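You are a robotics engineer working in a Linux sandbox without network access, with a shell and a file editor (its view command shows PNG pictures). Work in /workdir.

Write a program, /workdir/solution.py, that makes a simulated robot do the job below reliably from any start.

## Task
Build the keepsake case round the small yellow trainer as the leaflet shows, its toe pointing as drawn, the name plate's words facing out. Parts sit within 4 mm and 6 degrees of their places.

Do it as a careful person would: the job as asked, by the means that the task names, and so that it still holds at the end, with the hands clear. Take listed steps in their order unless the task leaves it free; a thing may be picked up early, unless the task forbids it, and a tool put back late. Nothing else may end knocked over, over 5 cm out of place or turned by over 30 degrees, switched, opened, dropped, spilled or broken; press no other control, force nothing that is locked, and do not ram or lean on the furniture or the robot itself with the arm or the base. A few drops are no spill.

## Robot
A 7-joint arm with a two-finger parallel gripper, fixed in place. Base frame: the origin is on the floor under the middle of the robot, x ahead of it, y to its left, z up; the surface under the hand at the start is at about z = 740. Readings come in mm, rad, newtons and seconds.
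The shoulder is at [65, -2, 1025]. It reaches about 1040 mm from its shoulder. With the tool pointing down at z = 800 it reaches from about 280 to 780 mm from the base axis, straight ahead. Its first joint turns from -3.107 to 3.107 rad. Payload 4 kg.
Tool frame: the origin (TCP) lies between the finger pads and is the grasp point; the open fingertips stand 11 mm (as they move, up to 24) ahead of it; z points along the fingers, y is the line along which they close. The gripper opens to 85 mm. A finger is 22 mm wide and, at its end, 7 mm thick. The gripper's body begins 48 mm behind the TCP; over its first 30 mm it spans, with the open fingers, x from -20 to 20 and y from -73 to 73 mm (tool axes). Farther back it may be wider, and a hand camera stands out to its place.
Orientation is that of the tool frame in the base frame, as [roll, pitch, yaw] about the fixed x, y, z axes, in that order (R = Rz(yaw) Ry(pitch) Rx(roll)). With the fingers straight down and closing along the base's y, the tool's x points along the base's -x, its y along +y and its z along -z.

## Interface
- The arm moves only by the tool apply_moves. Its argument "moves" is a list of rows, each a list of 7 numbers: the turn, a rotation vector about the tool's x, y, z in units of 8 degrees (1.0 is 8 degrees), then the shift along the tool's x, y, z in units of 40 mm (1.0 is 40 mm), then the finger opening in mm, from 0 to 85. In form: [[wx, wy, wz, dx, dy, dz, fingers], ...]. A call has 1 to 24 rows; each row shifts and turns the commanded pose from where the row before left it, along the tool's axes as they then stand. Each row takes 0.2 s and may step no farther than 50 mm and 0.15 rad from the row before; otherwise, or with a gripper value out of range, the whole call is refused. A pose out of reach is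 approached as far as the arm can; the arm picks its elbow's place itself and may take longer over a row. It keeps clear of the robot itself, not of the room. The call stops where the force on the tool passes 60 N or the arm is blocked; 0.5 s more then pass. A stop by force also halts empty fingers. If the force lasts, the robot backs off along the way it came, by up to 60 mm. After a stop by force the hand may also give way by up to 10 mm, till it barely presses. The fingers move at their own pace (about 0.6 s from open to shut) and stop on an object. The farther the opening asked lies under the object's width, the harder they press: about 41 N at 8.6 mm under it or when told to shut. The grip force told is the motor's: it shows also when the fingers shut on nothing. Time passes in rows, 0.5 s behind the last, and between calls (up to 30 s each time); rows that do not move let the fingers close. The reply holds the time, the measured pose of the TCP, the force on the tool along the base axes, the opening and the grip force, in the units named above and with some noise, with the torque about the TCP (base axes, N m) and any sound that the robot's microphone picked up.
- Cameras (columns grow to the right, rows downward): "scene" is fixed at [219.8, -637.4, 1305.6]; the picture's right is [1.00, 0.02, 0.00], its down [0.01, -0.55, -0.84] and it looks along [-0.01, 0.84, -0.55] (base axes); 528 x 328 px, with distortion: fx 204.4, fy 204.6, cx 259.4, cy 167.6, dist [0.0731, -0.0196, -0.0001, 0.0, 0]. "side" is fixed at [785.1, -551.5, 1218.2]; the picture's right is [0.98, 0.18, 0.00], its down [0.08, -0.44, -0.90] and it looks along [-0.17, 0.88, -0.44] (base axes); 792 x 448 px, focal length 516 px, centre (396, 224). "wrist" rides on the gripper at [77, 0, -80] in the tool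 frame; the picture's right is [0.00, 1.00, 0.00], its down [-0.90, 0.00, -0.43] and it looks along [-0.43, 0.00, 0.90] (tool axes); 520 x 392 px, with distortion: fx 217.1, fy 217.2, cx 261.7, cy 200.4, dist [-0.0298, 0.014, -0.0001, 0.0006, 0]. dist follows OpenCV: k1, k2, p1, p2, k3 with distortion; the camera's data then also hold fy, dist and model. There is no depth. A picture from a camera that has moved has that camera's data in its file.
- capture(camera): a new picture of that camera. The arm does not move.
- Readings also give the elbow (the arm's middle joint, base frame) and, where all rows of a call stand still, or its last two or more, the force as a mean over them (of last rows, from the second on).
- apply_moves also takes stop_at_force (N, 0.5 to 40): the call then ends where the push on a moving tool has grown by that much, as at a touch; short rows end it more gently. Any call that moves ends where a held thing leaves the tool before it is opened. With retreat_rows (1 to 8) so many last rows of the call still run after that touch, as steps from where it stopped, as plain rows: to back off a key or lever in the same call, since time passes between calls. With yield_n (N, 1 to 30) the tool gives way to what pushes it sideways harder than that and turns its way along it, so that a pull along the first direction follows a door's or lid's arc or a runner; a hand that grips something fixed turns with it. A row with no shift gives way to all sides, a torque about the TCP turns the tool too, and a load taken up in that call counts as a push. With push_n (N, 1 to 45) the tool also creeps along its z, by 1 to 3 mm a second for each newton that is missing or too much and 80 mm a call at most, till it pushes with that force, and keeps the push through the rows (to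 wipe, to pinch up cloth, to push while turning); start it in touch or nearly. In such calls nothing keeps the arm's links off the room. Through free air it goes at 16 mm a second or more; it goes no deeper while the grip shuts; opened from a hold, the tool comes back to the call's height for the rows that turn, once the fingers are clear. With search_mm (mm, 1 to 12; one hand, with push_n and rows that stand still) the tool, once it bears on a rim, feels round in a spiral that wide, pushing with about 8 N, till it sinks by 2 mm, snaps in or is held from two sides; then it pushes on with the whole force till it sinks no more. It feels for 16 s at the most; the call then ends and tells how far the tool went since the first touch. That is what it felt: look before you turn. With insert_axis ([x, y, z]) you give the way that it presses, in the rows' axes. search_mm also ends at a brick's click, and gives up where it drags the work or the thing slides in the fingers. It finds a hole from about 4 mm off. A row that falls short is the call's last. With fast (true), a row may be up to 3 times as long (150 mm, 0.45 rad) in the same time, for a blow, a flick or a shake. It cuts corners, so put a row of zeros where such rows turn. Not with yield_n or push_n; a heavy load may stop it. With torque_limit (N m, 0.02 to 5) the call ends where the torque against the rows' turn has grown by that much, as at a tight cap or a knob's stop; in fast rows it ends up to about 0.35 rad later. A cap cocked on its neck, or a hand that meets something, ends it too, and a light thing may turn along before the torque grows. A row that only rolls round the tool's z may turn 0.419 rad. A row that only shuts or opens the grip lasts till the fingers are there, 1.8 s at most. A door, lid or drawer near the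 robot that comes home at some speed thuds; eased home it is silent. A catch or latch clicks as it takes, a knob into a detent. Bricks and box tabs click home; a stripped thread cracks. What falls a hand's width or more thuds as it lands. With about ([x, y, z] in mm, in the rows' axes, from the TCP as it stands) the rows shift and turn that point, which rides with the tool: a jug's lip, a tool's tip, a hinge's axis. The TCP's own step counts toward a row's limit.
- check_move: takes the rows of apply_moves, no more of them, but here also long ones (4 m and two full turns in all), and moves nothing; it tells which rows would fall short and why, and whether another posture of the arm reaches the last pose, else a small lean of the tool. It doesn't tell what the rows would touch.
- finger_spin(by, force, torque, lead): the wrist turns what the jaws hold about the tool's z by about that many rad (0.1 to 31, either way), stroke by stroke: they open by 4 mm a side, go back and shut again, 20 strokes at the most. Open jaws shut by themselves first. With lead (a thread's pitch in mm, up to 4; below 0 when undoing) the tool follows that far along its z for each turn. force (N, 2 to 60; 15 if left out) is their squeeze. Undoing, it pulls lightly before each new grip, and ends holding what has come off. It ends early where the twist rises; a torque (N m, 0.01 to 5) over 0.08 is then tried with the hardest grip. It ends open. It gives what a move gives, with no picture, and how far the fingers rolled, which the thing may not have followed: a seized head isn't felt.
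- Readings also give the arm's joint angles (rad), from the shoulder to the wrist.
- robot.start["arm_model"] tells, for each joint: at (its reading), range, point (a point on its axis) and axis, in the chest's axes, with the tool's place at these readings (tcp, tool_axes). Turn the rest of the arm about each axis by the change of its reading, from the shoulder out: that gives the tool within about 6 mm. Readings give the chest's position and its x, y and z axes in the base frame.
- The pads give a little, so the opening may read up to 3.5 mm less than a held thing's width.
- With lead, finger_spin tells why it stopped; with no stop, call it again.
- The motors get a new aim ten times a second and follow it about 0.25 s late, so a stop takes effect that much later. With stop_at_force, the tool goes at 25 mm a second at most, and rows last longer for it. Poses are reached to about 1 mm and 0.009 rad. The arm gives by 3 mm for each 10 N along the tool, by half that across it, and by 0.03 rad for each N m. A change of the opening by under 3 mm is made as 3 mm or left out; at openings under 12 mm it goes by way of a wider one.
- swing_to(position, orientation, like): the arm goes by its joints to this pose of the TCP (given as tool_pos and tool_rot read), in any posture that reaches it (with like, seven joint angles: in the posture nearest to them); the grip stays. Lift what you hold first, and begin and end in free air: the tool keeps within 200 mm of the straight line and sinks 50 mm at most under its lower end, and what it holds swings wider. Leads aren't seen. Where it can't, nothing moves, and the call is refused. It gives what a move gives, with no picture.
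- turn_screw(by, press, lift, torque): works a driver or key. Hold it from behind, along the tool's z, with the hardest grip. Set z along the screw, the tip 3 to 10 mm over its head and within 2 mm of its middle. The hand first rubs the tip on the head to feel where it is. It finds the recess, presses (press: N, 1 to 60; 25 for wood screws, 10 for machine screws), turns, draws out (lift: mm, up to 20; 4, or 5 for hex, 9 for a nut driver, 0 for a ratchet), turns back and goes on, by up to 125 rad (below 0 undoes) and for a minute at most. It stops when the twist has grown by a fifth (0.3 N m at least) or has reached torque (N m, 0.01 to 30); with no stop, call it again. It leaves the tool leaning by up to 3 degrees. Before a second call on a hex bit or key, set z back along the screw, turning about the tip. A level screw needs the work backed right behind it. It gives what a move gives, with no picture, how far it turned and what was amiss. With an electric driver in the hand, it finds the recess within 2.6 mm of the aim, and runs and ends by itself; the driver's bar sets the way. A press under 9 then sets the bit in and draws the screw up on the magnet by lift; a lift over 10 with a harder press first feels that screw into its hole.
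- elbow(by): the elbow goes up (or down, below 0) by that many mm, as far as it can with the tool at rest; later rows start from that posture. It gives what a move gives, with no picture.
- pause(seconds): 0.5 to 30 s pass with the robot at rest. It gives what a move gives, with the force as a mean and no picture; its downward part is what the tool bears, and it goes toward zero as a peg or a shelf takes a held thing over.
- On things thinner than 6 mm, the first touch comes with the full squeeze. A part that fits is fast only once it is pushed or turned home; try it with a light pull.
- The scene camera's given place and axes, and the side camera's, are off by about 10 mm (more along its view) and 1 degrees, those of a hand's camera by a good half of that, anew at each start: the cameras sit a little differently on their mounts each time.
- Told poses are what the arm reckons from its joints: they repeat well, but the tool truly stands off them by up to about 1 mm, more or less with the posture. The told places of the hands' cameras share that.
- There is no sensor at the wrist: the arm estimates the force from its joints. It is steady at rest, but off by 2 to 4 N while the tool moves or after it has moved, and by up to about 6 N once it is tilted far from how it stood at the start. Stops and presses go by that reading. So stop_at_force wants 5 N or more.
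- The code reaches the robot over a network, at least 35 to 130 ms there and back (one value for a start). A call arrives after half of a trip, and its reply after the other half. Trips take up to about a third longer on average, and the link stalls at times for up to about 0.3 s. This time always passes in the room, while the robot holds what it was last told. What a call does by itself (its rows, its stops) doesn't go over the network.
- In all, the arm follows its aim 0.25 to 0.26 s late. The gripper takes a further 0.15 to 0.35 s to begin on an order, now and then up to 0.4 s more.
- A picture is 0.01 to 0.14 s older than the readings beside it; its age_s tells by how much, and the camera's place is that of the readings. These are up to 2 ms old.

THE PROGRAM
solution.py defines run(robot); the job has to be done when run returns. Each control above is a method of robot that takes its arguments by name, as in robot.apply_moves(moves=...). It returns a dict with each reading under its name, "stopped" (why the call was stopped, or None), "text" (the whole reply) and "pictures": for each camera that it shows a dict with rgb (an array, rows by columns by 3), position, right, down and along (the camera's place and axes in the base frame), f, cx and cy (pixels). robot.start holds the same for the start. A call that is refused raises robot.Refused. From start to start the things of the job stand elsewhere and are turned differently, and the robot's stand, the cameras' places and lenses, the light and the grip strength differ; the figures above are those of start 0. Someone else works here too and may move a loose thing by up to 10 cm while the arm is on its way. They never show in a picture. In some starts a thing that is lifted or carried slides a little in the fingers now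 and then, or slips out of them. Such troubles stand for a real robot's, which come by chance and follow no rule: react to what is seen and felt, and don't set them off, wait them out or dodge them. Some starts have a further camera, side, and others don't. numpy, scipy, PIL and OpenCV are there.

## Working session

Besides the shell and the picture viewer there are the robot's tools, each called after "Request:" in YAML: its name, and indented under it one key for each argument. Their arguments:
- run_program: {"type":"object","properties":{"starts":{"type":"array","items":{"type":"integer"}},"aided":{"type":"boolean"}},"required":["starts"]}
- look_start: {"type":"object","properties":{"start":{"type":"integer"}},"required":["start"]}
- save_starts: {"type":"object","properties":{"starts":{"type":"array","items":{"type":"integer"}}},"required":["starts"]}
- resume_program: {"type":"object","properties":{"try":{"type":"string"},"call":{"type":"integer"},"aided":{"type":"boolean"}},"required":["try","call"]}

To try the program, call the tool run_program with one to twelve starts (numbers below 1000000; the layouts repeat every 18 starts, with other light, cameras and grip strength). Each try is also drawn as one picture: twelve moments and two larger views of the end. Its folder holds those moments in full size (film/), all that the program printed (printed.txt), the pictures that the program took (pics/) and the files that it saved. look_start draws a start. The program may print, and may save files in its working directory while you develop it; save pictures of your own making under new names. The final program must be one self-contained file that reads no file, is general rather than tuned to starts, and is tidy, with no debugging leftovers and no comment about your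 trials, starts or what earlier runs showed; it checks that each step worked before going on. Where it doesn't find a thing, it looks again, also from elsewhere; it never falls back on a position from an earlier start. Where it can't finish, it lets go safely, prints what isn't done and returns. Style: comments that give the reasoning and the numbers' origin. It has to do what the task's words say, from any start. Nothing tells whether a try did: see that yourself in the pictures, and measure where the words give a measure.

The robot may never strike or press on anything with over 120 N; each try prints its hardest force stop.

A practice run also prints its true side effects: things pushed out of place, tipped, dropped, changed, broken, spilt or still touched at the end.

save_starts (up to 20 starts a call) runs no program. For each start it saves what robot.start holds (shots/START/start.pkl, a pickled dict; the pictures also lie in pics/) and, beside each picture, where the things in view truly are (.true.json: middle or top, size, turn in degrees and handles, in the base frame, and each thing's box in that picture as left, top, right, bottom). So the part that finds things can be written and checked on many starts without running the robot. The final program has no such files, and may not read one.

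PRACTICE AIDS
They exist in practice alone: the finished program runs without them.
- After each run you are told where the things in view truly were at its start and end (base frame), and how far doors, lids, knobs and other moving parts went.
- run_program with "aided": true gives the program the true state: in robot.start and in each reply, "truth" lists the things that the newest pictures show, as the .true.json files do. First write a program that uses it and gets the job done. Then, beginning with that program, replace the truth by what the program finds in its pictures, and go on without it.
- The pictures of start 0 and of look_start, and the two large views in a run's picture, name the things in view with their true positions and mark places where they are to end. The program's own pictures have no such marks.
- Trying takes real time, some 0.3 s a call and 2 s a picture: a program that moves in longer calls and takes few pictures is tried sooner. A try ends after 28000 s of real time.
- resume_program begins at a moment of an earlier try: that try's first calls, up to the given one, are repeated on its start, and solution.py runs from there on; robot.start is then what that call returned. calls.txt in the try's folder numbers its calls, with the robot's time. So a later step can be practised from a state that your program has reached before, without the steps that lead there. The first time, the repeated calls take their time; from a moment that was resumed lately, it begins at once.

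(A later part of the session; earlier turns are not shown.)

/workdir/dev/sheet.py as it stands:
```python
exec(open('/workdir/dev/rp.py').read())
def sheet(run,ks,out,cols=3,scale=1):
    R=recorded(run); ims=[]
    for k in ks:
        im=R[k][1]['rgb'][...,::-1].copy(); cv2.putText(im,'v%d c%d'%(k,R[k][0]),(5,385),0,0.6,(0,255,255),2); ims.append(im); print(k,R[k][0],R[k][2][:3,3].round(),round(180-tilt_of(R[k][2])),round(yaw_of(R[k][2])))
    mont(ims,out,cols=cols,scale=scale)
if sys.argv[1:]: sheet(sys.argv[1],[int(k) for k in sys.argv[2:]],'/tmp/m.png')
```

```bash
cd /workdir && cat src/g_bench.py
```

```text
# --------------------------------------------------------------------------- getting about

class Bench:
    """The arm among the things: what it sees of them, and the ways that keep clear of them."""

    TOP = Boxes.of((-1500, 1500, -1500, 1500, TABLE - 50, TABLE))

    def __init__(self, robot):
        self.robot, self.arm = robot, Arm(robot)
        self.mount = told_mount(robot.start['pictures']['wrist'], self.arm.pose)
        self.cast, self.shaken = None, False   # the light's colour; whether something has just fallen
        others, self.parts = kit()
        self.leaflet, self.base, self.board, self.rack = others
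        self.things = others + self.parts

    @property
    def held(self):
        return next((part for part in self.parts if part.bearer is self.arm), None)

    def solids(self, but=(), opaque=False):
        """The boxes of all that is known and not in the hand."""
        return sum((thing.shape.solids.at(thing.pose) for thing in self.things
                    if thing.local is not None and thing.bearer is not self.arm and thing not in but
                    and not (opaque and thing.shape.glass)), Boxes())

    def load(self):
        """The hand with what it holds, in the tool frame."""
        held = self.held
        return hand(self.arm.gap) + (held.shape.solids.at(held.local) if held else Boxes())

    @property
    def safe(self):
        """The height above which only the leaflet is in the way, wherever things are moved to."""
        # A part that is lost may be standing on its end.
        tops = [TABLE + 225 if part.lost_at is not None else part.shape.solids.at(part.pose).heights[1]
                for part in self.parts if part.local is not None and part is not self.held]
        return 25 + max([TRAY + 118] + tops)

    # ---- ways

    def column(self, pose, load, height):
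        """Poses up from `pose` till `load` is above `height`; they bend where the reach ends."""
        poses, rise = [pose], height - load.at(pose).heights[0]
        count = max(0, int(np.ceil(rise / 25)))
        wrist = self.arm.wrist(pose)
        inward = np.r_[wrist[:2], 0] / np.hypot(*wrist[:2]) * (-3 if np.linalg.norm(wrist) > 500 else 3)
        for _ in range(count):
            pose = shift(z=rise / count) @ pose
            while self.arm.leeway(pose) < min(8, self.arm.leeway(shift(*inward) @ pose)):
                pose = shift(*inward) @ pose
            poses.append(pose)
        return poses

    def swing_room(self, postures, load):
        """The least gap on a swing by the joints through these postures; it may not sag much either."""
        solids = self.solids() + self.TOP.at(shift(z=self.safe - 40 - TABLE))
        return min(load.at(self.arm.forward(joints)[0]).gap(solids)
                   for one, two in zip(postures, postures[1:])
                   for joints in np.linspace(one, two, 3 + int(np.abs(two - one).max() / 0.06)))

    def drawn_up(self, pose, rise, inward):
        """A pose that is higher and, as far as the arm can fold, nearer to the robot."""
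        arm = self.arm
        way = turn(z=arm.bearing(pose[:3, 3]))[:2, 0] * -min(inward, np.linalg.norm(pose[:2, 3]) - 400)
        poses = [shift(*share * way, rise) @ pose for share in (1, 0.5, 0)]
        return next((up for up in poses if arm.spare_reach(up) > 0 and arm.bend(up) < 115 and not arm.barred(up)), pose)

    def travel(self, goal):
        """Straight up, over everything and straight down to `goal`, feeling for a touch there."""
        load = self.load()
        self.checked(self.arm.line(*self.column(self.arm.aim, load, self.safe + 10)[1:]))
        down = self.column(goal, load, self.safe + 10)[::-1]
        ends = [self.arm.aim, down[0]]
        postures = [np.array(self.arm.reading['joint angles']), self.arm.posture(down[0])]
        # A swing bulges and sags; if the plain one comes near anything, go higher and further in.
        routes = []
        for rise, inward in ((0, 0), (40, 40), (80, 100), (140, 180)):
            stops = [self.drawn_up(end, rise, inward) for end in ends if rise]
            joints = [self.arm.solve(stop, like)[0] for stop, like in zip(stops, postures)] + postures[1:]
            routes.append((self.swing_room(postures[:1] + joints, load), stops + ends[1:], joints))
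            if routes[-1][0] >= min([22] + [load.at(end).gap(self.solids()) - 4 for end in ends]):
                break
        room, stops, joints = max(routes, key=lambda route: route[0])
        if room < 4:
            raise Trouble('there is no clear way for the hand')
        for stop, posture in zip(stops, joints):
            self.checked(self.arm.swing(stop, posture))
        self.checked(self.arm.line(*down[1:], stop_at_force=10))

    def checked(self, stopped):
        """For a move through what should be free air."""
        held = self.held
        if held and ('left the tool' in (stopped or '') or not held.grip.holds(self.arm.gap)):
            note('slipped', held, six_of(held.pose), six_of(held.taken_from[0]))
            held.lost_at, self.shaken = held.pose[:3, 3], True
            # A pane often drops back into its slot, where it shows best to a look at that very place.
            held.astray, held.doubtful = held.astray or not held.shape.glass, True
            held.put(*held.taken_from)
            raise Trouble(f'the {held.name} slipped out of the fingers')
        if stopped:
            raise Trouble(f'the arm was stopped on its way ({stopped})')

    # ---- pictures

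    def shoot(self):
        """A picture at rest, as it may be 0.14 s older than the arm's reading."""
        self.arm.rest_a_moment()
        return View(self.robot.capture(camera='wrist')['pictures']['wrist'], self.arm.pose, self.arm.gap)

    def past_the_load(self, view):
        held = self.held
        return view.behind(held.shape.solids.at(held.pose)) if held and not held.shape.glass else view

    def gaze(self):
        """The camera's best line of sight past the fingers and what they hold, in the tool frame."""
        # The fingers fill the picture's lower part; the rest is centred 10 degrees off the tool's z.
        lines = np.array([turn(y=out)[:3, 2] for out in (-10, -3, 4, 10)])
        held, eye = self.held, self.mount[:3, 3]
        if held is None:
            return lines[0]
        return lines[held.shape.solids.at(held.local).hide(eye, eye + 300 * lines, slack=-8).argmin()]

    def viewpoint(self, point, headings, lean=0.0, higher=0.0):
        """The pose over everything, nearest to those asked for, from which a point is seen; if any."""
        load, solids, options, gaze = self.load(), self.solids(), [], self.gaze()
        for heading, aside, out, more in itertools.product(
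                headings, (0, -25, 25, -50, 50), (0, 15, 30, 45, 60), (0, 40, 80)):
            pose = pointing_down(heading + aside, lean - out)
            sight = pose[:3, :3] @ gaze
            pose[:3, 3] = point - pose[:3, :3] @ self.mount[:3, 3]
            back = (self.safe + 10 + higher + more - load.at(pose).heights[0]) / -sight[2]
            pose[:3, 3] -= back * sight
            roll = abs(self.arm.roll(pose))
            if self.arm.spare_reach(pose) > 10 and roll < 140 and 0 < back < 700 and not self.arm.barred(pose):
                options.append((abs(aside) / 25 + out / 15 + more / 40 + roll / 200, pose))
        options.sort(key=lambda option: option[0])
        return next((pose for _, pose in options if load.at(pose).gap(solids) > 25), None)

    def look_from(self, pose):
        if pose is None:
            raise Trouble('there is no place to look from')
        self.travel(pose)
        return self.past_the_load(self.shoot())

    def look_at(self, point, headings, lean=0.0, higher=0.0):
        return self.look_from(self.viewpoint(point, headings, lean, higher))

    def look_round(self, point, higher=0.0):
        """Two views of a point, from sides at right angles."""
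        return [self.look_at(point, [self.arm.bearing(point) + side], higher=higher) for side in (-45, 45)]

    def look_about(self, point, higher=0.0):
        """Up to four views of a point, each slanting by some 30 degrees from another side."""
        poses = [self.viewpoint(point, [self.arm.bearing(point) + side], lean, higher)
                 for side, lean in ((-45, 20), (-45, -40), (45, -40), (45, 20))]
        return [self.look_from(pose) for pose in poses if pose is not None]

    # ---- finding things

    def fit(self, thing, views, pose=None, hunt=3.0, **options):
        pose, shape = thing.pose if pose is None else pose, thing.shape
        options.setdefault('spread', shape.spread)
        fit = Fit(shape.edges, shape.solids, pose, self.solids([thing], opaque=True), views, self.mount,
                  pose @ shape.foot, hunt=hunt, **options)
        fit.good = fit.support >= shape.enough and fit.weakest >= 0.6 * shape.enough
        return fit

    def spot(self, thing, views, middle, radius, marks=(), taken=()):
        """A loose thing's rough pose by its colours, and how well they agree."""
        marks, middle = thing.shape.marks + list(marks), np.r_[middle[:2], thing.level]
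        if thing is not self.leaflet:   # whose drawings have the colours of the kit
            views = [view.behind(LEAFLET.solids.at(self.leaflet.pose)) for view in views]
        pose, _ = search(marks, views, self.mount, self.cast, middle, radius, range(0, 360, 5), 5, taken)
        return search(marks, views, self.mount, self.cast, pose[:3, 3], 16, yaw_of(pose) + np.arange(-6, 7), 2)

    def settle(self, thing, views, pose, hunt=5.0):
        """The best fit near a rough pose, or near one of its twins if that is clearly better."""
        # Any one way of closing in may be caught by a wrong edge; bold outlines allow a second one.
        ways = [dict(hunt=hunt)] + [dict(hunt=0, reaches=(12, 8, 5, 3))] * (thing.bearer is None)
        fits = [max((self.fit(thing, views, self.fit(thing, views, pose @ turn(z=angle), **way).pose, hunt - 3)
                     for way in ways), key=lambda fit: fit.support) for angle in (0, *thing.shape.twins)]
        note('twins', thing.name, [round(float(fit.support), 2) for fit in fits])
        return max(fits, key=lambda fit: fit.support + 0.1 * (fit is fits[0]))

    def confirm(self, thing, views):
        """Whether the base or a tray is about where it was; if so, it is measured afresh."""
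        if thing is self.base and self.parts[-1].bearer is thing:
            return True   # the lid hides it
        fit = self.fit(thing, views)
        note('confirm', thing, fit)
        if fit.good:
            thing.put(shift(*fit.pose[:2, 3], thing.level) @ turn(z=yaw_of(fit.pose)))
        return fit.good

    def survey(self):
        """Find everything from high up; where that fails, add views from further out and elsewhere."""
        views = []
        # A view takes in some 100 degrees.
        for bearings, radius in (((70, 45, 20, -5), 400), ((-15, 10, 35, 60), 500), ((22, -30, -55), 550)):
            try:
                for bearing in bearings:
                    self.travel(turn(z=bearing) @ shift(radius, 0, 1130) @ pointing_down(0, -35))
                    views.append(self.shoot())
                return self.identify(views)
            except Trouble as trouble:
                print(f'Looking again: {trouble}.')
        raise Stuck('the kit is not found')

    def identify(self, views):
        """Place the loose things by their colours and then, with the camera's mount known, exactly."""
        self.cast = table_chroma(views)
        middle = np.mean([view.tool[:2, 3] for view in views], axis=0) * 1.6
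        tried = {thing: [] for thing in self.things if thing.level}
        tried[self.rack] = tried[self.board]   # the rack is much like a part of the board

        def next_place(thing):
            pose, agreed = self.spot(thing, views, middle, 560, thing.marks, tried[thing])
            note('survey', thing.name, six_of(pose)[[0, 1, 5]].round(), '%.2f' % agreed)
            tried[thing].append(pose)
            return pose, agreed

        for thing in tried:
            pose, agreed = next_place(thing)
            if agreed < 0.6:
                raise Trouble(f'the {thing.name} is not seen')
            thing.put(pose)
        for part in self.parts:
            if part.holder:
                part.put(part.holder.pose @ part.home, part.holder)
        all_views = views + self.calibrate(views)

        def closer(thing, pose):
            return self.spot(thing, all_views, pose[:3, 3], 40, thing.marks)[0]

        self.leaflet.put(closer(self.leaflet, self.leaflet.pose))
        for thing in tried:
            if thing not in (self.leaflet, self.base):
                fits = [self.settle(thing, all_views, closer(thing, thing.pose))]
                # Something in the room may have a thing's colours, but hardly its edges too.
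                while len(fits) < 4 and fits[-1].support < Fit.CHANCE + 0.2:
                    fits.append(self.settle(thing, all_views, closer(thing, next_place(thing)[0])))
                thing.put(max(fits, key=lambda fit: fit.support).pose)
                note('settled', thing, *fits)
        for tray in (self.rack, self.board):
            self.turn_right_way(tray, all_views)
        self.mind_the_room()

    def mind_the_room(self):
        """The kit is laid out from the table's end, where a wall stands some 260 mm past the rack's middle.

        The hand is up to 100 mm wider than the wrist's axis, so that keeps 130 mm from there.
        """
        outward = (self.rack.pose - self.board.pose)[:3, 3]
        outward /= np.linalg.norm(outward)
        self.arm.fence = outward, (self.rack.pose[:3, 3] - self.arm.shoulder) @ outward + 130

    def turn_right_way(self, tray, views):
        """A tray's outline fits both ways round; the right one is that in which its parts show."""
        poses, shown = [tray.pose, tray.pose @ turn(z=180)], []
        for pose in poses:
            tray.put(pose)
            shown.append(np.mean([self.fit(part, views).support for part in self.parts if part.bearer is tray]))
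        note('right way', tray.name, np.array(shown))
        tray.put(poses[np.argmax(shown)])
        if max(shown) < Fit.CHANCE + 0.1:
            raise Trouble(f'the parts on the {tray.name} are not seen')

    def calibrate(self, far_views):
        """Measure the base and the camera's mount together, from four sides; returns those views.

        Turned about the base, an error of the mount moves round with the hand, and so shows.
        """
        point = self.base.pose[:3, 3]
        views = [self.look_at(point, [self.arm.bearing(point) + side]) for side in (-130, -45, 45, 130)]
        free = dict(spread=(10, 10, 0, 0, 0, 3), mount_spread=(6, 6, 6, 0.7, 0.7, 0.7))
        others = self.solids([self.base], opaque=True)
        # The felt comes first, as its bold outline can be caught from far off.
        felt = Fit(BASE.edges[:4], BASE.solids, self.base.pose, others, views + far_views, self.mount,
                   self.base.pose, reaches=(24, 16, 10, 6, 3), **free)
        fit = max((Fit(BASE.edges, BASE.solids, pose, others, views + far_views, felt.mount, pose, **free)
                   for pose in (felt.pose, felt.pose @ turn(z=180))), key=lambda fit: fit.support)
        note('calibrated', self.base, fit, six_of(inv(self.mount) @ fit.mount))
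        if fit.support < 0.8:
            raise Trouble('the views of the base do not agree')
        self.mount = fit.mount
        self.base.put(fit.pose)
        return views

    def find_again(self, thing):
        """Whether a loose thing that isn't where it was can be found; it may have been moved by 100 mm."""
        point = thing.pose[:3, 3]
        views = []
        for higher, radius in ((80, 140), (180, 300)):
            views += self.look_round(point, higher)
            pose, _ = self.spot(thing, views, point, radius)
            if thing.shape in (RACK, BOARD) and abs(wrap(yaw_of(pose) - yaw_of(thing.pose))) > 90:
                pose = pose @ turn(z=180)
            fit = self.settle(thing, views, pose)
            note('found again', thing, fit)
            if fit.good:
                thing.put(fit.pose)
                return True
        return False

    def clues(self, part, views):
        """What the views show of a part's colours, beyond all else that is known."""
        known = [(self.TOP, 'table'), (Boxes.of((*FELT, 0, 1.3)).at(self.base.pose), 'felt')] + [
            (thing.shape.solids.at(thing.pose), 'mixed' if thing.shape is TRAINER else thing.shape.colours)
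            for thing in self.things if thing is not part]
        return [Clues(view, self.mount, self.cast, known, part.shape.colours.split()) for view in views]

    def seek(self, part):
        """Find a part that has fallen, however it lies: by its colours from afar, then from close by."""
        shape, views = part.shape, []
        point = np.r_[(part.pose[:3, 3] if part.lost_at is None else part.lost_at)[:2], FLOOR]
        guesses = [part.pose, *part.homes(15), *self.base.pose @ part.places]
        part.astray = True
        for radius, higher in ((280, 0), (450, 100)):
            part.lost_at = point
            views += self.look_about(point, higher)
            # What it fell on may have been pushed a little.
            for thing in self.things:
                if thing.level and thing is not part and thing is not self.leaflet:
                    fit = self.fit(thing, views)
                    note('review', thing, fit)
                    if fit.good and len(fit.hits) > 80:
                        thing.put(fit.pose, thing.bearer)
            ground, others = Ground(self.solids([part]), point), self.solids([part], opaque=True)
            clues = self.clues(part, views)
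            poses, _ = likely_poses(shape, clues, ground, point, radius, guesses)
            part.put(poses[0])
            part.lost_at, middle = None, (part.pose @ shape.middle)[:3, 3]
            near = self.look_about(middle)
            views += near
            clues += self.clues(part, near)
            poses, cover = likely_poses(shape, clues, ground, middle, 60, [*poses[:3], *guesses])
            fit = best_fit(shape, poses, cover, views, self.mount, others)
            note('sought', part, fit, '%.2f' % fit.colours, fit.pose[2, :3])
            if len(fit.hits) > 150 and fit.support - shape.enough > max(0, 0.1 - 2 * fit.colours):
                break
        else:
            part.lost_at = point
            raise Stuck(f'the {part.name} is not to be found')
        pose = ground.snapped(shape, fit.pose)
        if shape is POST:
            pose = by_its_grooves(pose, views, self.mount, others)
        if shape.glass and tilt_of(pose) > 90:
            pose = shape.turned(pose, turn(x=180))
        part.put(pose, self.base if shape is LID and self.covers_case(pose) else None)
        return views

    def covers_case(self, pose):
        return pose[2, 3] > FLOOR + 100 and np.linalg.norm(pose[:2, 3] - self.base.pose[:2, 3]) < 130
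```

```bash
cd /workdir && ls runs/046_start139 runs/046_start139/pics | head -120; ls runs/046_start132 runs/046_start132/pics runs/046_start132/film| head -100
```

```text
runs/046_start139:
calls.txt
film
film.png
pics
printed.txt
solution.py

runs/046_start139/pics:
000_scene.json
000_scene.png
000_side.json
000_side.png
000_wrist.json
000_wrist.png
004_wrist.json
004_wrist.png
007_wrist.json
007_wrist.png
011_wrist.json
011_wrist.png
014_wrist.json
014_wrist.png
018_wrist.json
018_wrist.png
022_wrist.json
022_wrist.png
026_wrist.json
026_wrist.png
030_wrist.json
030_wrist.png
036_wrist.json
036_wrist.png
043_wrist.json
043_wrist.png
055_wrist.json
055_wrist.png
067_wrist.json
067_wrist.png
080_wrist.json
080_wrist.png
083_wrist.json
083_wrist.png
089_wrist.json
089_wrist.png
100_wrist.json
100_wrist.png
110_wrist.json
110_wrist.png
117_wrist.json
117_wrist.png
123_wrist.json
123_wrist.png
130_wrist.json
130_wrist.png
136_wrist.json
136_wrist.png
143_wrist.json
143_wrist.png
149_wrist.json
149_wrist.png
160_wrist.json
160_wrist.png
162_wrist.json
162_wrist.png
205_wrist.json
205_wrist.png
269_wrist.json
269_wrist.png
273_wrist.json
273_wrist.png
277_wrist.json
277_wrist.png
281_wrist.json
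281_wrist.png
285_wrist.json
285_wrist.png
288_wrist.json
288_wrist.png
294_wrist.json
294_wrist.png
297_wrist.json
297_wrist.png
324_wrist.json
324_wrist.png
328_wrist.json
328_wrist.png
333_wrist.json
333_wrist.png
336_wrist.json
336_wrist.png
340_wrist.json
340_wrist.png
343_wrist.json
343_wrist.png
348_wrist.json
348_wrist.png
351_wrist.json
351_wrist.png
373_wrist.json
373_wrist.png
376_wrist.json
376_wrist.png
381_wrist.json
381_wrist.png
385_wrist.json
385_wrist.png
388_wrist.json
388_wrist.png
391_wrist.json
391_wrist.png
396_wrist.json
396_wrist.png
400_wrist.json
400_wrist.png
421_wrist.json
421_wrist.png
425_wrist.json
425_wrist.png
428_wrist.json
runs/046_start132:
calls.txt
film
film.png
pics
printed.txt
solution.py

runs/046_start132/film:
00_0s.png
01_38s.png
02_51s.png
03_89s.png
04_102s.png
05_123s.png
06_138s.png
07_165s.png
08_187s.png
09_261s.png
10_318s.png
11_359s.png

runs/046_start132/pics:
000_scene.json
000_scene.png
000_side.json
000_side.png
000_wrist.json
000_wrist.png
004_wrist.json
004_wrist.png
007_wrist.json
007_wrist.png
011_wrist.json
011_wrist.png
014_wrist.json
014_wrist.png
018_wrist.json
018_wrist.png
022_wrist.json
022_wrist.png
026_wrist.json
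026_wrist.png
030_wrist.json
030_wrist.png
034_wrist.json
034_wrist.png
041_wrist.json
041_wrist.png
053_wrist.json
053_wrist.png
065_wrist.json
065_wrist.png
070_wrist.json
070_wrist.png
076_wrist.json
076_wrist.png
088_wrist.json
088_wrist.png
092_wrist.json
092_wrist.png
101_wrist.json
101_wrist.png
105_wrist.json
105_wrist.png
109_wrist.json
109_wrist.png
112_wrist.json
112_wrist.png
118_wrist.json
118_wrist.png
123_wrist.json
123_wrist.png
128_wrist.json
128_wrist.png
131_wrist.json
131_wrist.png
135_wrist.json
135_wrist.png
138_wrist.json
138_wrist.png
142_wrist.json
142_wrist.png
148_wrist.json
148_wrist.png
```

```bash
cd /workdir && python3 dev/sheet.py 046_start139 12 13 14 15 16 17 18 19 20 21 22 23 24 25 26 2>&1 | tail -20
```

```text
12 80 [439. 386. 926.] 0 39
13 83 [516. 182. 926.] 0 47
14 89 [545. 218. 903.] 0 -43
15 100 [356. 468. 883.] 0 -51
16 110 [351. 465. 877.] 0 -51
17 117 [356. 468. 877.] 1 -51
18 123 [357. 470. 877.] 2 -51
19 130 [354. 468. 877.] 2 -51
20 136 [357. 469. 877.] 3 -51
21 143 [354. 470. 877.] 4 -51
22 149 [355. 471. 877.] 3 -51
23 160 [355. 469. 893.] 2 -51
24 162 [355. 469. 893.] 2 -51
25 205 [ 663.  187. 1019.] 0 47
26 269 [ 428.  376. 1023.] 5 1
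```

View /tmp/m.png

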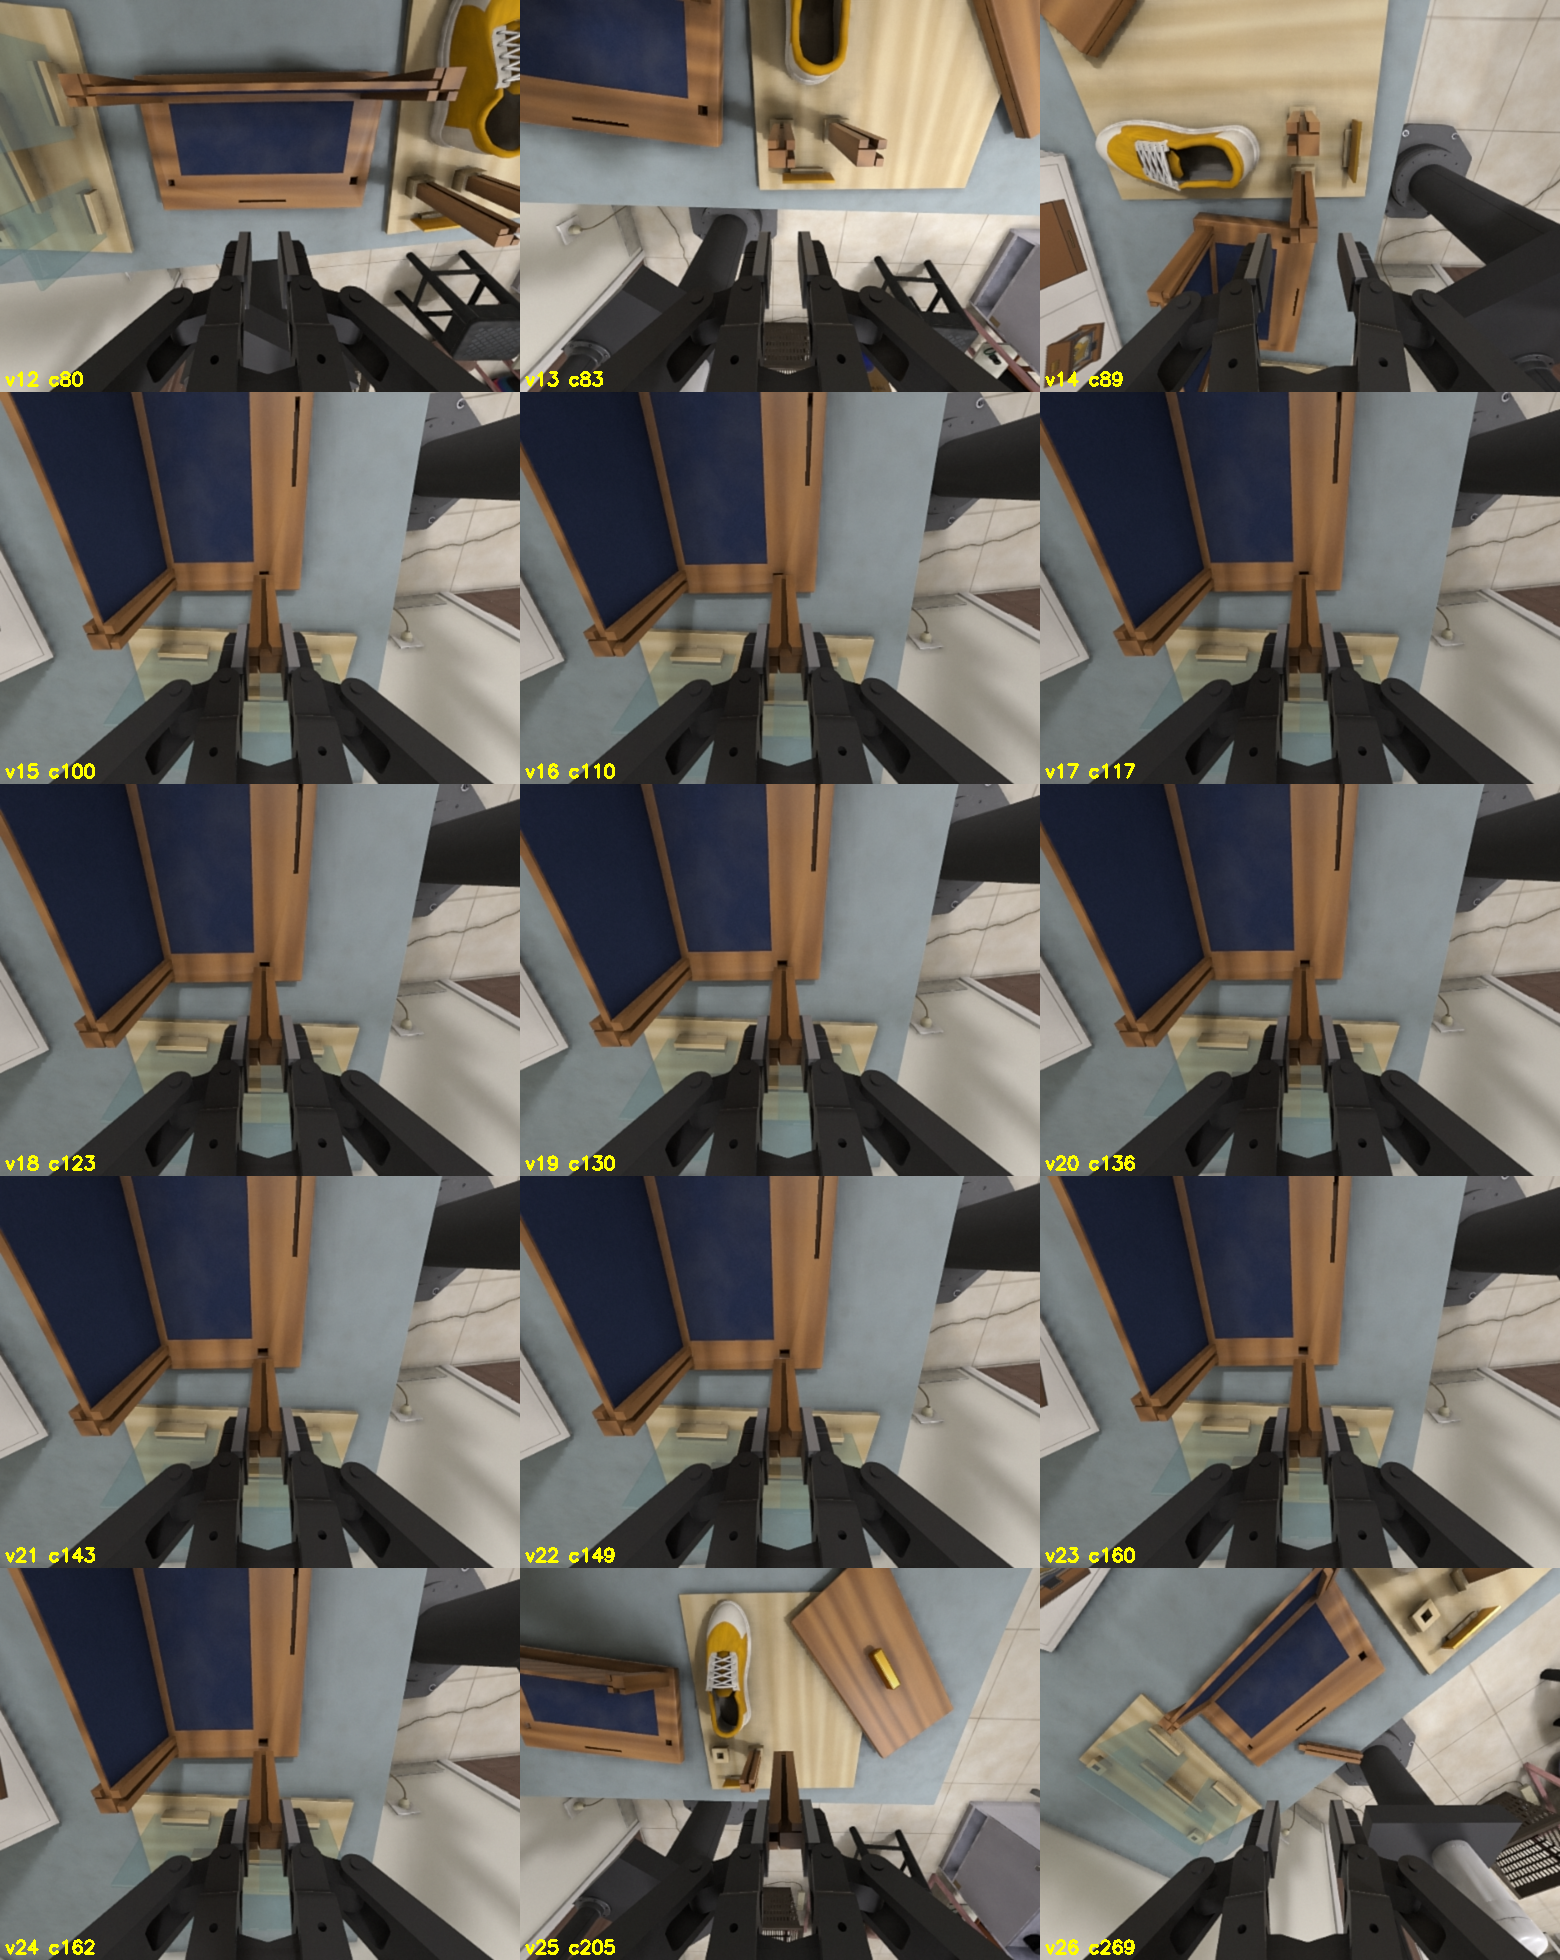

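```bash
cd /workdir && sed -n 250,280p src/h_job.py; cat src/e_fit.py; cat dev/exp_slide.py
```

```text
        # Next to a fallen part, the fingertips may well touch what it lies on.
        if not stopped or np.linalg.norm(arm.pose[:3, 3] - way[0][:3, 3]) < 3:
            arm.fingers(max(0, grip.width - 15))
            arm.rest_a_moment()
        gap = arm.gap
        if not grip.holds(gap):
            arm.fingers(grip.opening)
            reached = np.argmin([np.linalg.norm((pose - arm.pose)[:3, 3]) for pose in way])
            self.checked(arm.line(*way[reached + 1:], speed=50))
            part.miss()
            raise Trouble(f'the fingers stand {gap} mm apart at the {part.name}' + f' ({stopped})' * bool(stopped))
        if part.bearer is not self.base:
            part.taken_from = self.upright(part), part.bearer
        # The pads centre the part and square it; only in their plane does it stay as it stood.
        off = six_of(inv(arm.pose) @ way[0]) * (1, 0, 1, 0, 1, 0)
        part.put(arm.pose @ step(off) @ inv(grip.pose), arm)

    def pick(self, part, views):
        """Take a part and lift it clear of what it stood in."""
        self.grasp(part, views)
        note('gripped', part, self.arm.gap)
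        clear = part.shape.solids.at(part.pose).heights[0] + self.LIFT
        self.checked(self.arm.line(*self.column(self.arm.aim, part.shape.solids.at(part.local), clear), speed=30))

    # ---- placing

    def follow_slide(self, part, felt=False):
        """Allow for a held part having slid and turned in the plane of the pads; its height may have been `felt`."""
        # A pane shows only its edge, and the plate is too small to tell a turn from a shift.
        if part.shape not in (WALL, POST, LID):
            return

# --------------------------------------------------------------------------- measuring by edges

class Trace:
    """A model's edges as points in one view, and how sharp the picture is across each."""

    PITCH = 0.25  # pixels between the samples across an edge

    def __init__(self, view, mount, edges, solids, reach):
        lengths = np.linalg.norm(edges[:, 1] - edges[:, 0], axis=1)
        counts = np.clip(lengths / 3, 2, 24).astype(int)
        which = np.repeat(np.arange(len(edges)), counts)
        share = np.concatenate([(np.arange(count) + 1) / (count + 1) for count in counts])
        ways = (edges[:, 1] - edges[:, 0])[which]
        points = edges[which, 0] + share[:, None] * ways
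        pixels = view.pixels(points, mount)
        along = view.pixels(points + ways / lengths[which, None], mount) - pixels
        scale = np.linalg.norm(along, axis=1)
        shown = view.shows(points, mount) & ~solids.hide(view.eye(mount), points) & (scale > 0.15)
        self.view, self.points, self.pixels = view, points[shown], pixels[shown]
        self.which = which[shown]
        along = along[shown] / scale[shown, None]
        self.across = np.column_stack([along[:, 1], -along[:, 0]])
        self.offsets = np.arange(-reach, reach + self.PITCH / 2, self.PITCH)
        self.strength = np.zeros((len(self.points), len(self.offsets)), np.float32)
        self.dark = np.zeros(len(self.points), bool)
        if shown.any():
            # The change of colour over 1.5 pixels, three lines side by side against the grain.
            spots = np.arange(-reach - 0.75, reach + 0.75 + self.PITCH / 2, self.PITCH)
            lines = self.pixels[:, None] + spots[:, None] * self.across[:, None]
            colour = sum(sample(view.image, lines + side * along[:, None]) for side in (-1, 0, 1)) / 3
            self.strength = np.linalg.norm(colour[:, 6:] - colour[:, :-6], axis=2)
            self.dark = colour[..., :3].max((1, 2)) < 60

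    def slopes(self, frame, mount):
        """Pixels across each edge for a unit of step() of the thing in `frame`, and of the mount."""
        moved = [self.view.pixels(carry(frame @ step(unit) @ inv(frame), self.points), mount)
                 for unit in 0.01 * np.eye(6)]
        moved += [self.view.pixels(self.points, mount @ step(unit)) for unit in 0.01 * np.eye(6)]
        return ((np.array(moved) - self.pixels) * self.across).sum(2).T / 0.01

    def nearest(self, least):
        """For each point, the offset of the best edge, nearer ones preferred, and if there is one."""
        g, rows = self.strength, np.arange(len(self.points))
        peak = (g[:, 1:-1] >= g[:, :-2]) & (g[:, 1:-1] > g[:, 2:]) & (g[:, 1:-1] > least)
        nearness = 1 / (1 + (2 * self.offsets[1:-1] / self.offsets[-1]) ** 2)
        k = (peak * np.sqrt(g[:, 1:-1]) * nearness).argmax(1) + 1
        a, b, c = g[rows, k - 1], g[rows, k], g[rows, k + 1]
        return self.offsets[k] + self.PITCH * (a - c) / np.minimum(2 * (a - 2 * b + c), -1e-6), peak.any(1)


class Fit:
    """Moves a model until its edges lie on those in the views.

    It is free to move by step() in `frame`, about as far as the six `spread` values say (0: not
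    at all). With `hunt`, every place within that many spreads is tried before it is refined.
    """

    LEAST = 9.0   # the weakest change of colour that counts as an edge; the grain makes about 4
    NOISE = 0.6   # pixels; more than an edge point's scatter, as neighbours share their errors
    CHANCE = 0.3  # the support that stray edges alone give a model

    def __init__(self, edges, solids, pose, others, views, mount, frame, spread,
                 hunt=0.0, reaches=(3, 2, 1.5, 1.5), mount_spread=(0,) * 6):
        self.model, self.others, self.views = (edges, solids), others, views
        self.start, self.start_mount, self.frame = pose, mount, frame
        self.spread = np.r_[spread, mount_spread].astype(float)
        self.change = np.zeros(12)
        if hunt:
            self.hunt(hunt)
        for reach in reaches:
            self.refine(reach)
        traces = self.traces(1.5)
        found = [trace.nearest(self.LEAST) for trace in traces]
        self.hits = np.concatenate([there & (np.abs(offset) < 0.8) for offset, there in found])
        # An edge that isn't found in deep shadow says little against the fit.
        counts = np.where(np.concatenate([trace.dark for trace in traces]) & ~self.hits, 0.3, 1)
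        self.support = self.hits.sum() / max(counts.sum(), 12)
        # A model that is off along its length still finds its long edges, so those along its x and
        # along its y are also counted apart. Edges under 8 mm are too short to be told apart.
        spans = np.abs(edges[:, 1] - edges[:, 0])[np.concatenate([trace.which for trace in traces])]
        groups = [(spans.argmax(1) == way) & (spans.max(1) > 8) for way in (0, 1)]
        self.weakest = min([self.support] + [self.hits[group].sum() / counts[group].sum()
                                             for group in groups if group.sum() >= 9])

    @property
    def pose(self):
        return self.frame @ step(self.change[:6]) @ inv(self.frame) @ self.start

    @property
    def mount(self):
        return self.start_mount @ step(self.change[6:])

    def traces(self, reach):
        edges, solids = self.model
        return [Trace(view, self.mount, carry(self.pose, edges), solids.at(self.pose) + self.others, reach)
                for view in self.views]

    def slopes(self, traces):
        frame = self.frame @ step(self.change[:6])
        return np.concatenate([trace.slopes(frame, self.mount) for trace in traces])

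    def hunt(self, spreads):
        """Try a grid, about a pixel fine, over the three freedoms that move the edges most."""
        slopes = self.slopes(self.traces(1))
        if len(slopes) < 6:
            return
        sweep = np.sqrt((slopes ** 2).mean(0)) * self.spread * spreads
        free = [k for k in np.argsort(-sweep)[:3] if sweep[k] > 0]
        grid = np.array(list(itertools.product(*[
            np.linspace(-1, 1, 2 * int(min(sweep[k], 15)) + 3) * self.spread[k] * spreads for k in free])))
        reach = int(min(np.abs(slopes[:, free]).dot(grid[-1]).max(), 60)) + 2
        strength = np.concatenate([trace.strength for trace in self.traces(reach)])
        strength = strength / (strength + 2 * self.LEAST)   # a faint edge counts nearly like a bold one
        score = -0.002 * len(slopes) * ((grid / self.spread[free]) ** 2).sum(1)
        for slope, profile in zip(slopes[:, free], strength):
            spots = np.round((grid @ slope + reach) / Trace.PITCH).astype(int)
            score += profile[np.clip(spots, 0, len(profile) - 1)]
        self.change[free] = grid[score.argmax()]

    def refine(self, reach):
        """Least squares on the edges found within `reach` pixels, stray ones weighted down."""
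        traces = self.traces(reach)
        offsets, there = map(np.concatenate, zip(*[trace.nearest(self.LEAST) for trace in traces]))
        free = self.spread > 0
        slopes, offsets = self.slopes(traces)[there][:, free], offsets[there]
        prior, change = self.spread[free] ** -2, np.zeros(free.sum())
        for _ in range(5):
            weight = self.NOISE ** -2 / (1 + ((offsets - slopes @ change) / (reach / 3)) ** 2)
            normal = slopes.T @ (slopes * weight[:, None]) + np.diag(prior)
            change = np.linalg.solve(normal, slopes.T @ (weight * offsets) - prior * self.change[free])
        self.change[free] += change
        self.doubt = np.zeros(12)
        self.doubt[free] = np.sqrt(np.diag(np.linalg.inv(normal)))


_pick=Job.pick; _once=set(); _r=None
def _pick2(self,part,views):
    g=part.grip
    if part.name not in _once and not part.shape.glass:
        _once.add(part.name); big={POST:16,WALL:18,PLATE:5}[part.shape]
        dz=_r.uniform(big/2,big); dx=_r.uniform(-1.5,1.5); a=_r.choice([-1,1])*_r.uniform(1.5,3)
        print('PERTURB',part.name,round(dx,1),round(dz,1),round(a,1))
        h=copy.copy(g); P=shift(z=dz)@g.pose@shift(dx,0,12)@turn(y=a)@shift(z=-12)@inv(g.pose); h.taking=P@g.taking
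        part.grip=h; _pick(self,part,views); part.grip=g
    else: _pick(self,part,views)
Job.pick=_pick2
def _run(robot):
    global _r
    job=Job(robot); job.survey(); _r=np.random.default_rng(int(abs(robot.start['tool_pos'][0]*1000)))
    for part in job.parts[:3]+job.parts[7:8]:
        try: job.build_in(part); print('IN',part.name)
        except Stuck as t: print('STUCK',part.name,t); break
    job.stand_clear()
```

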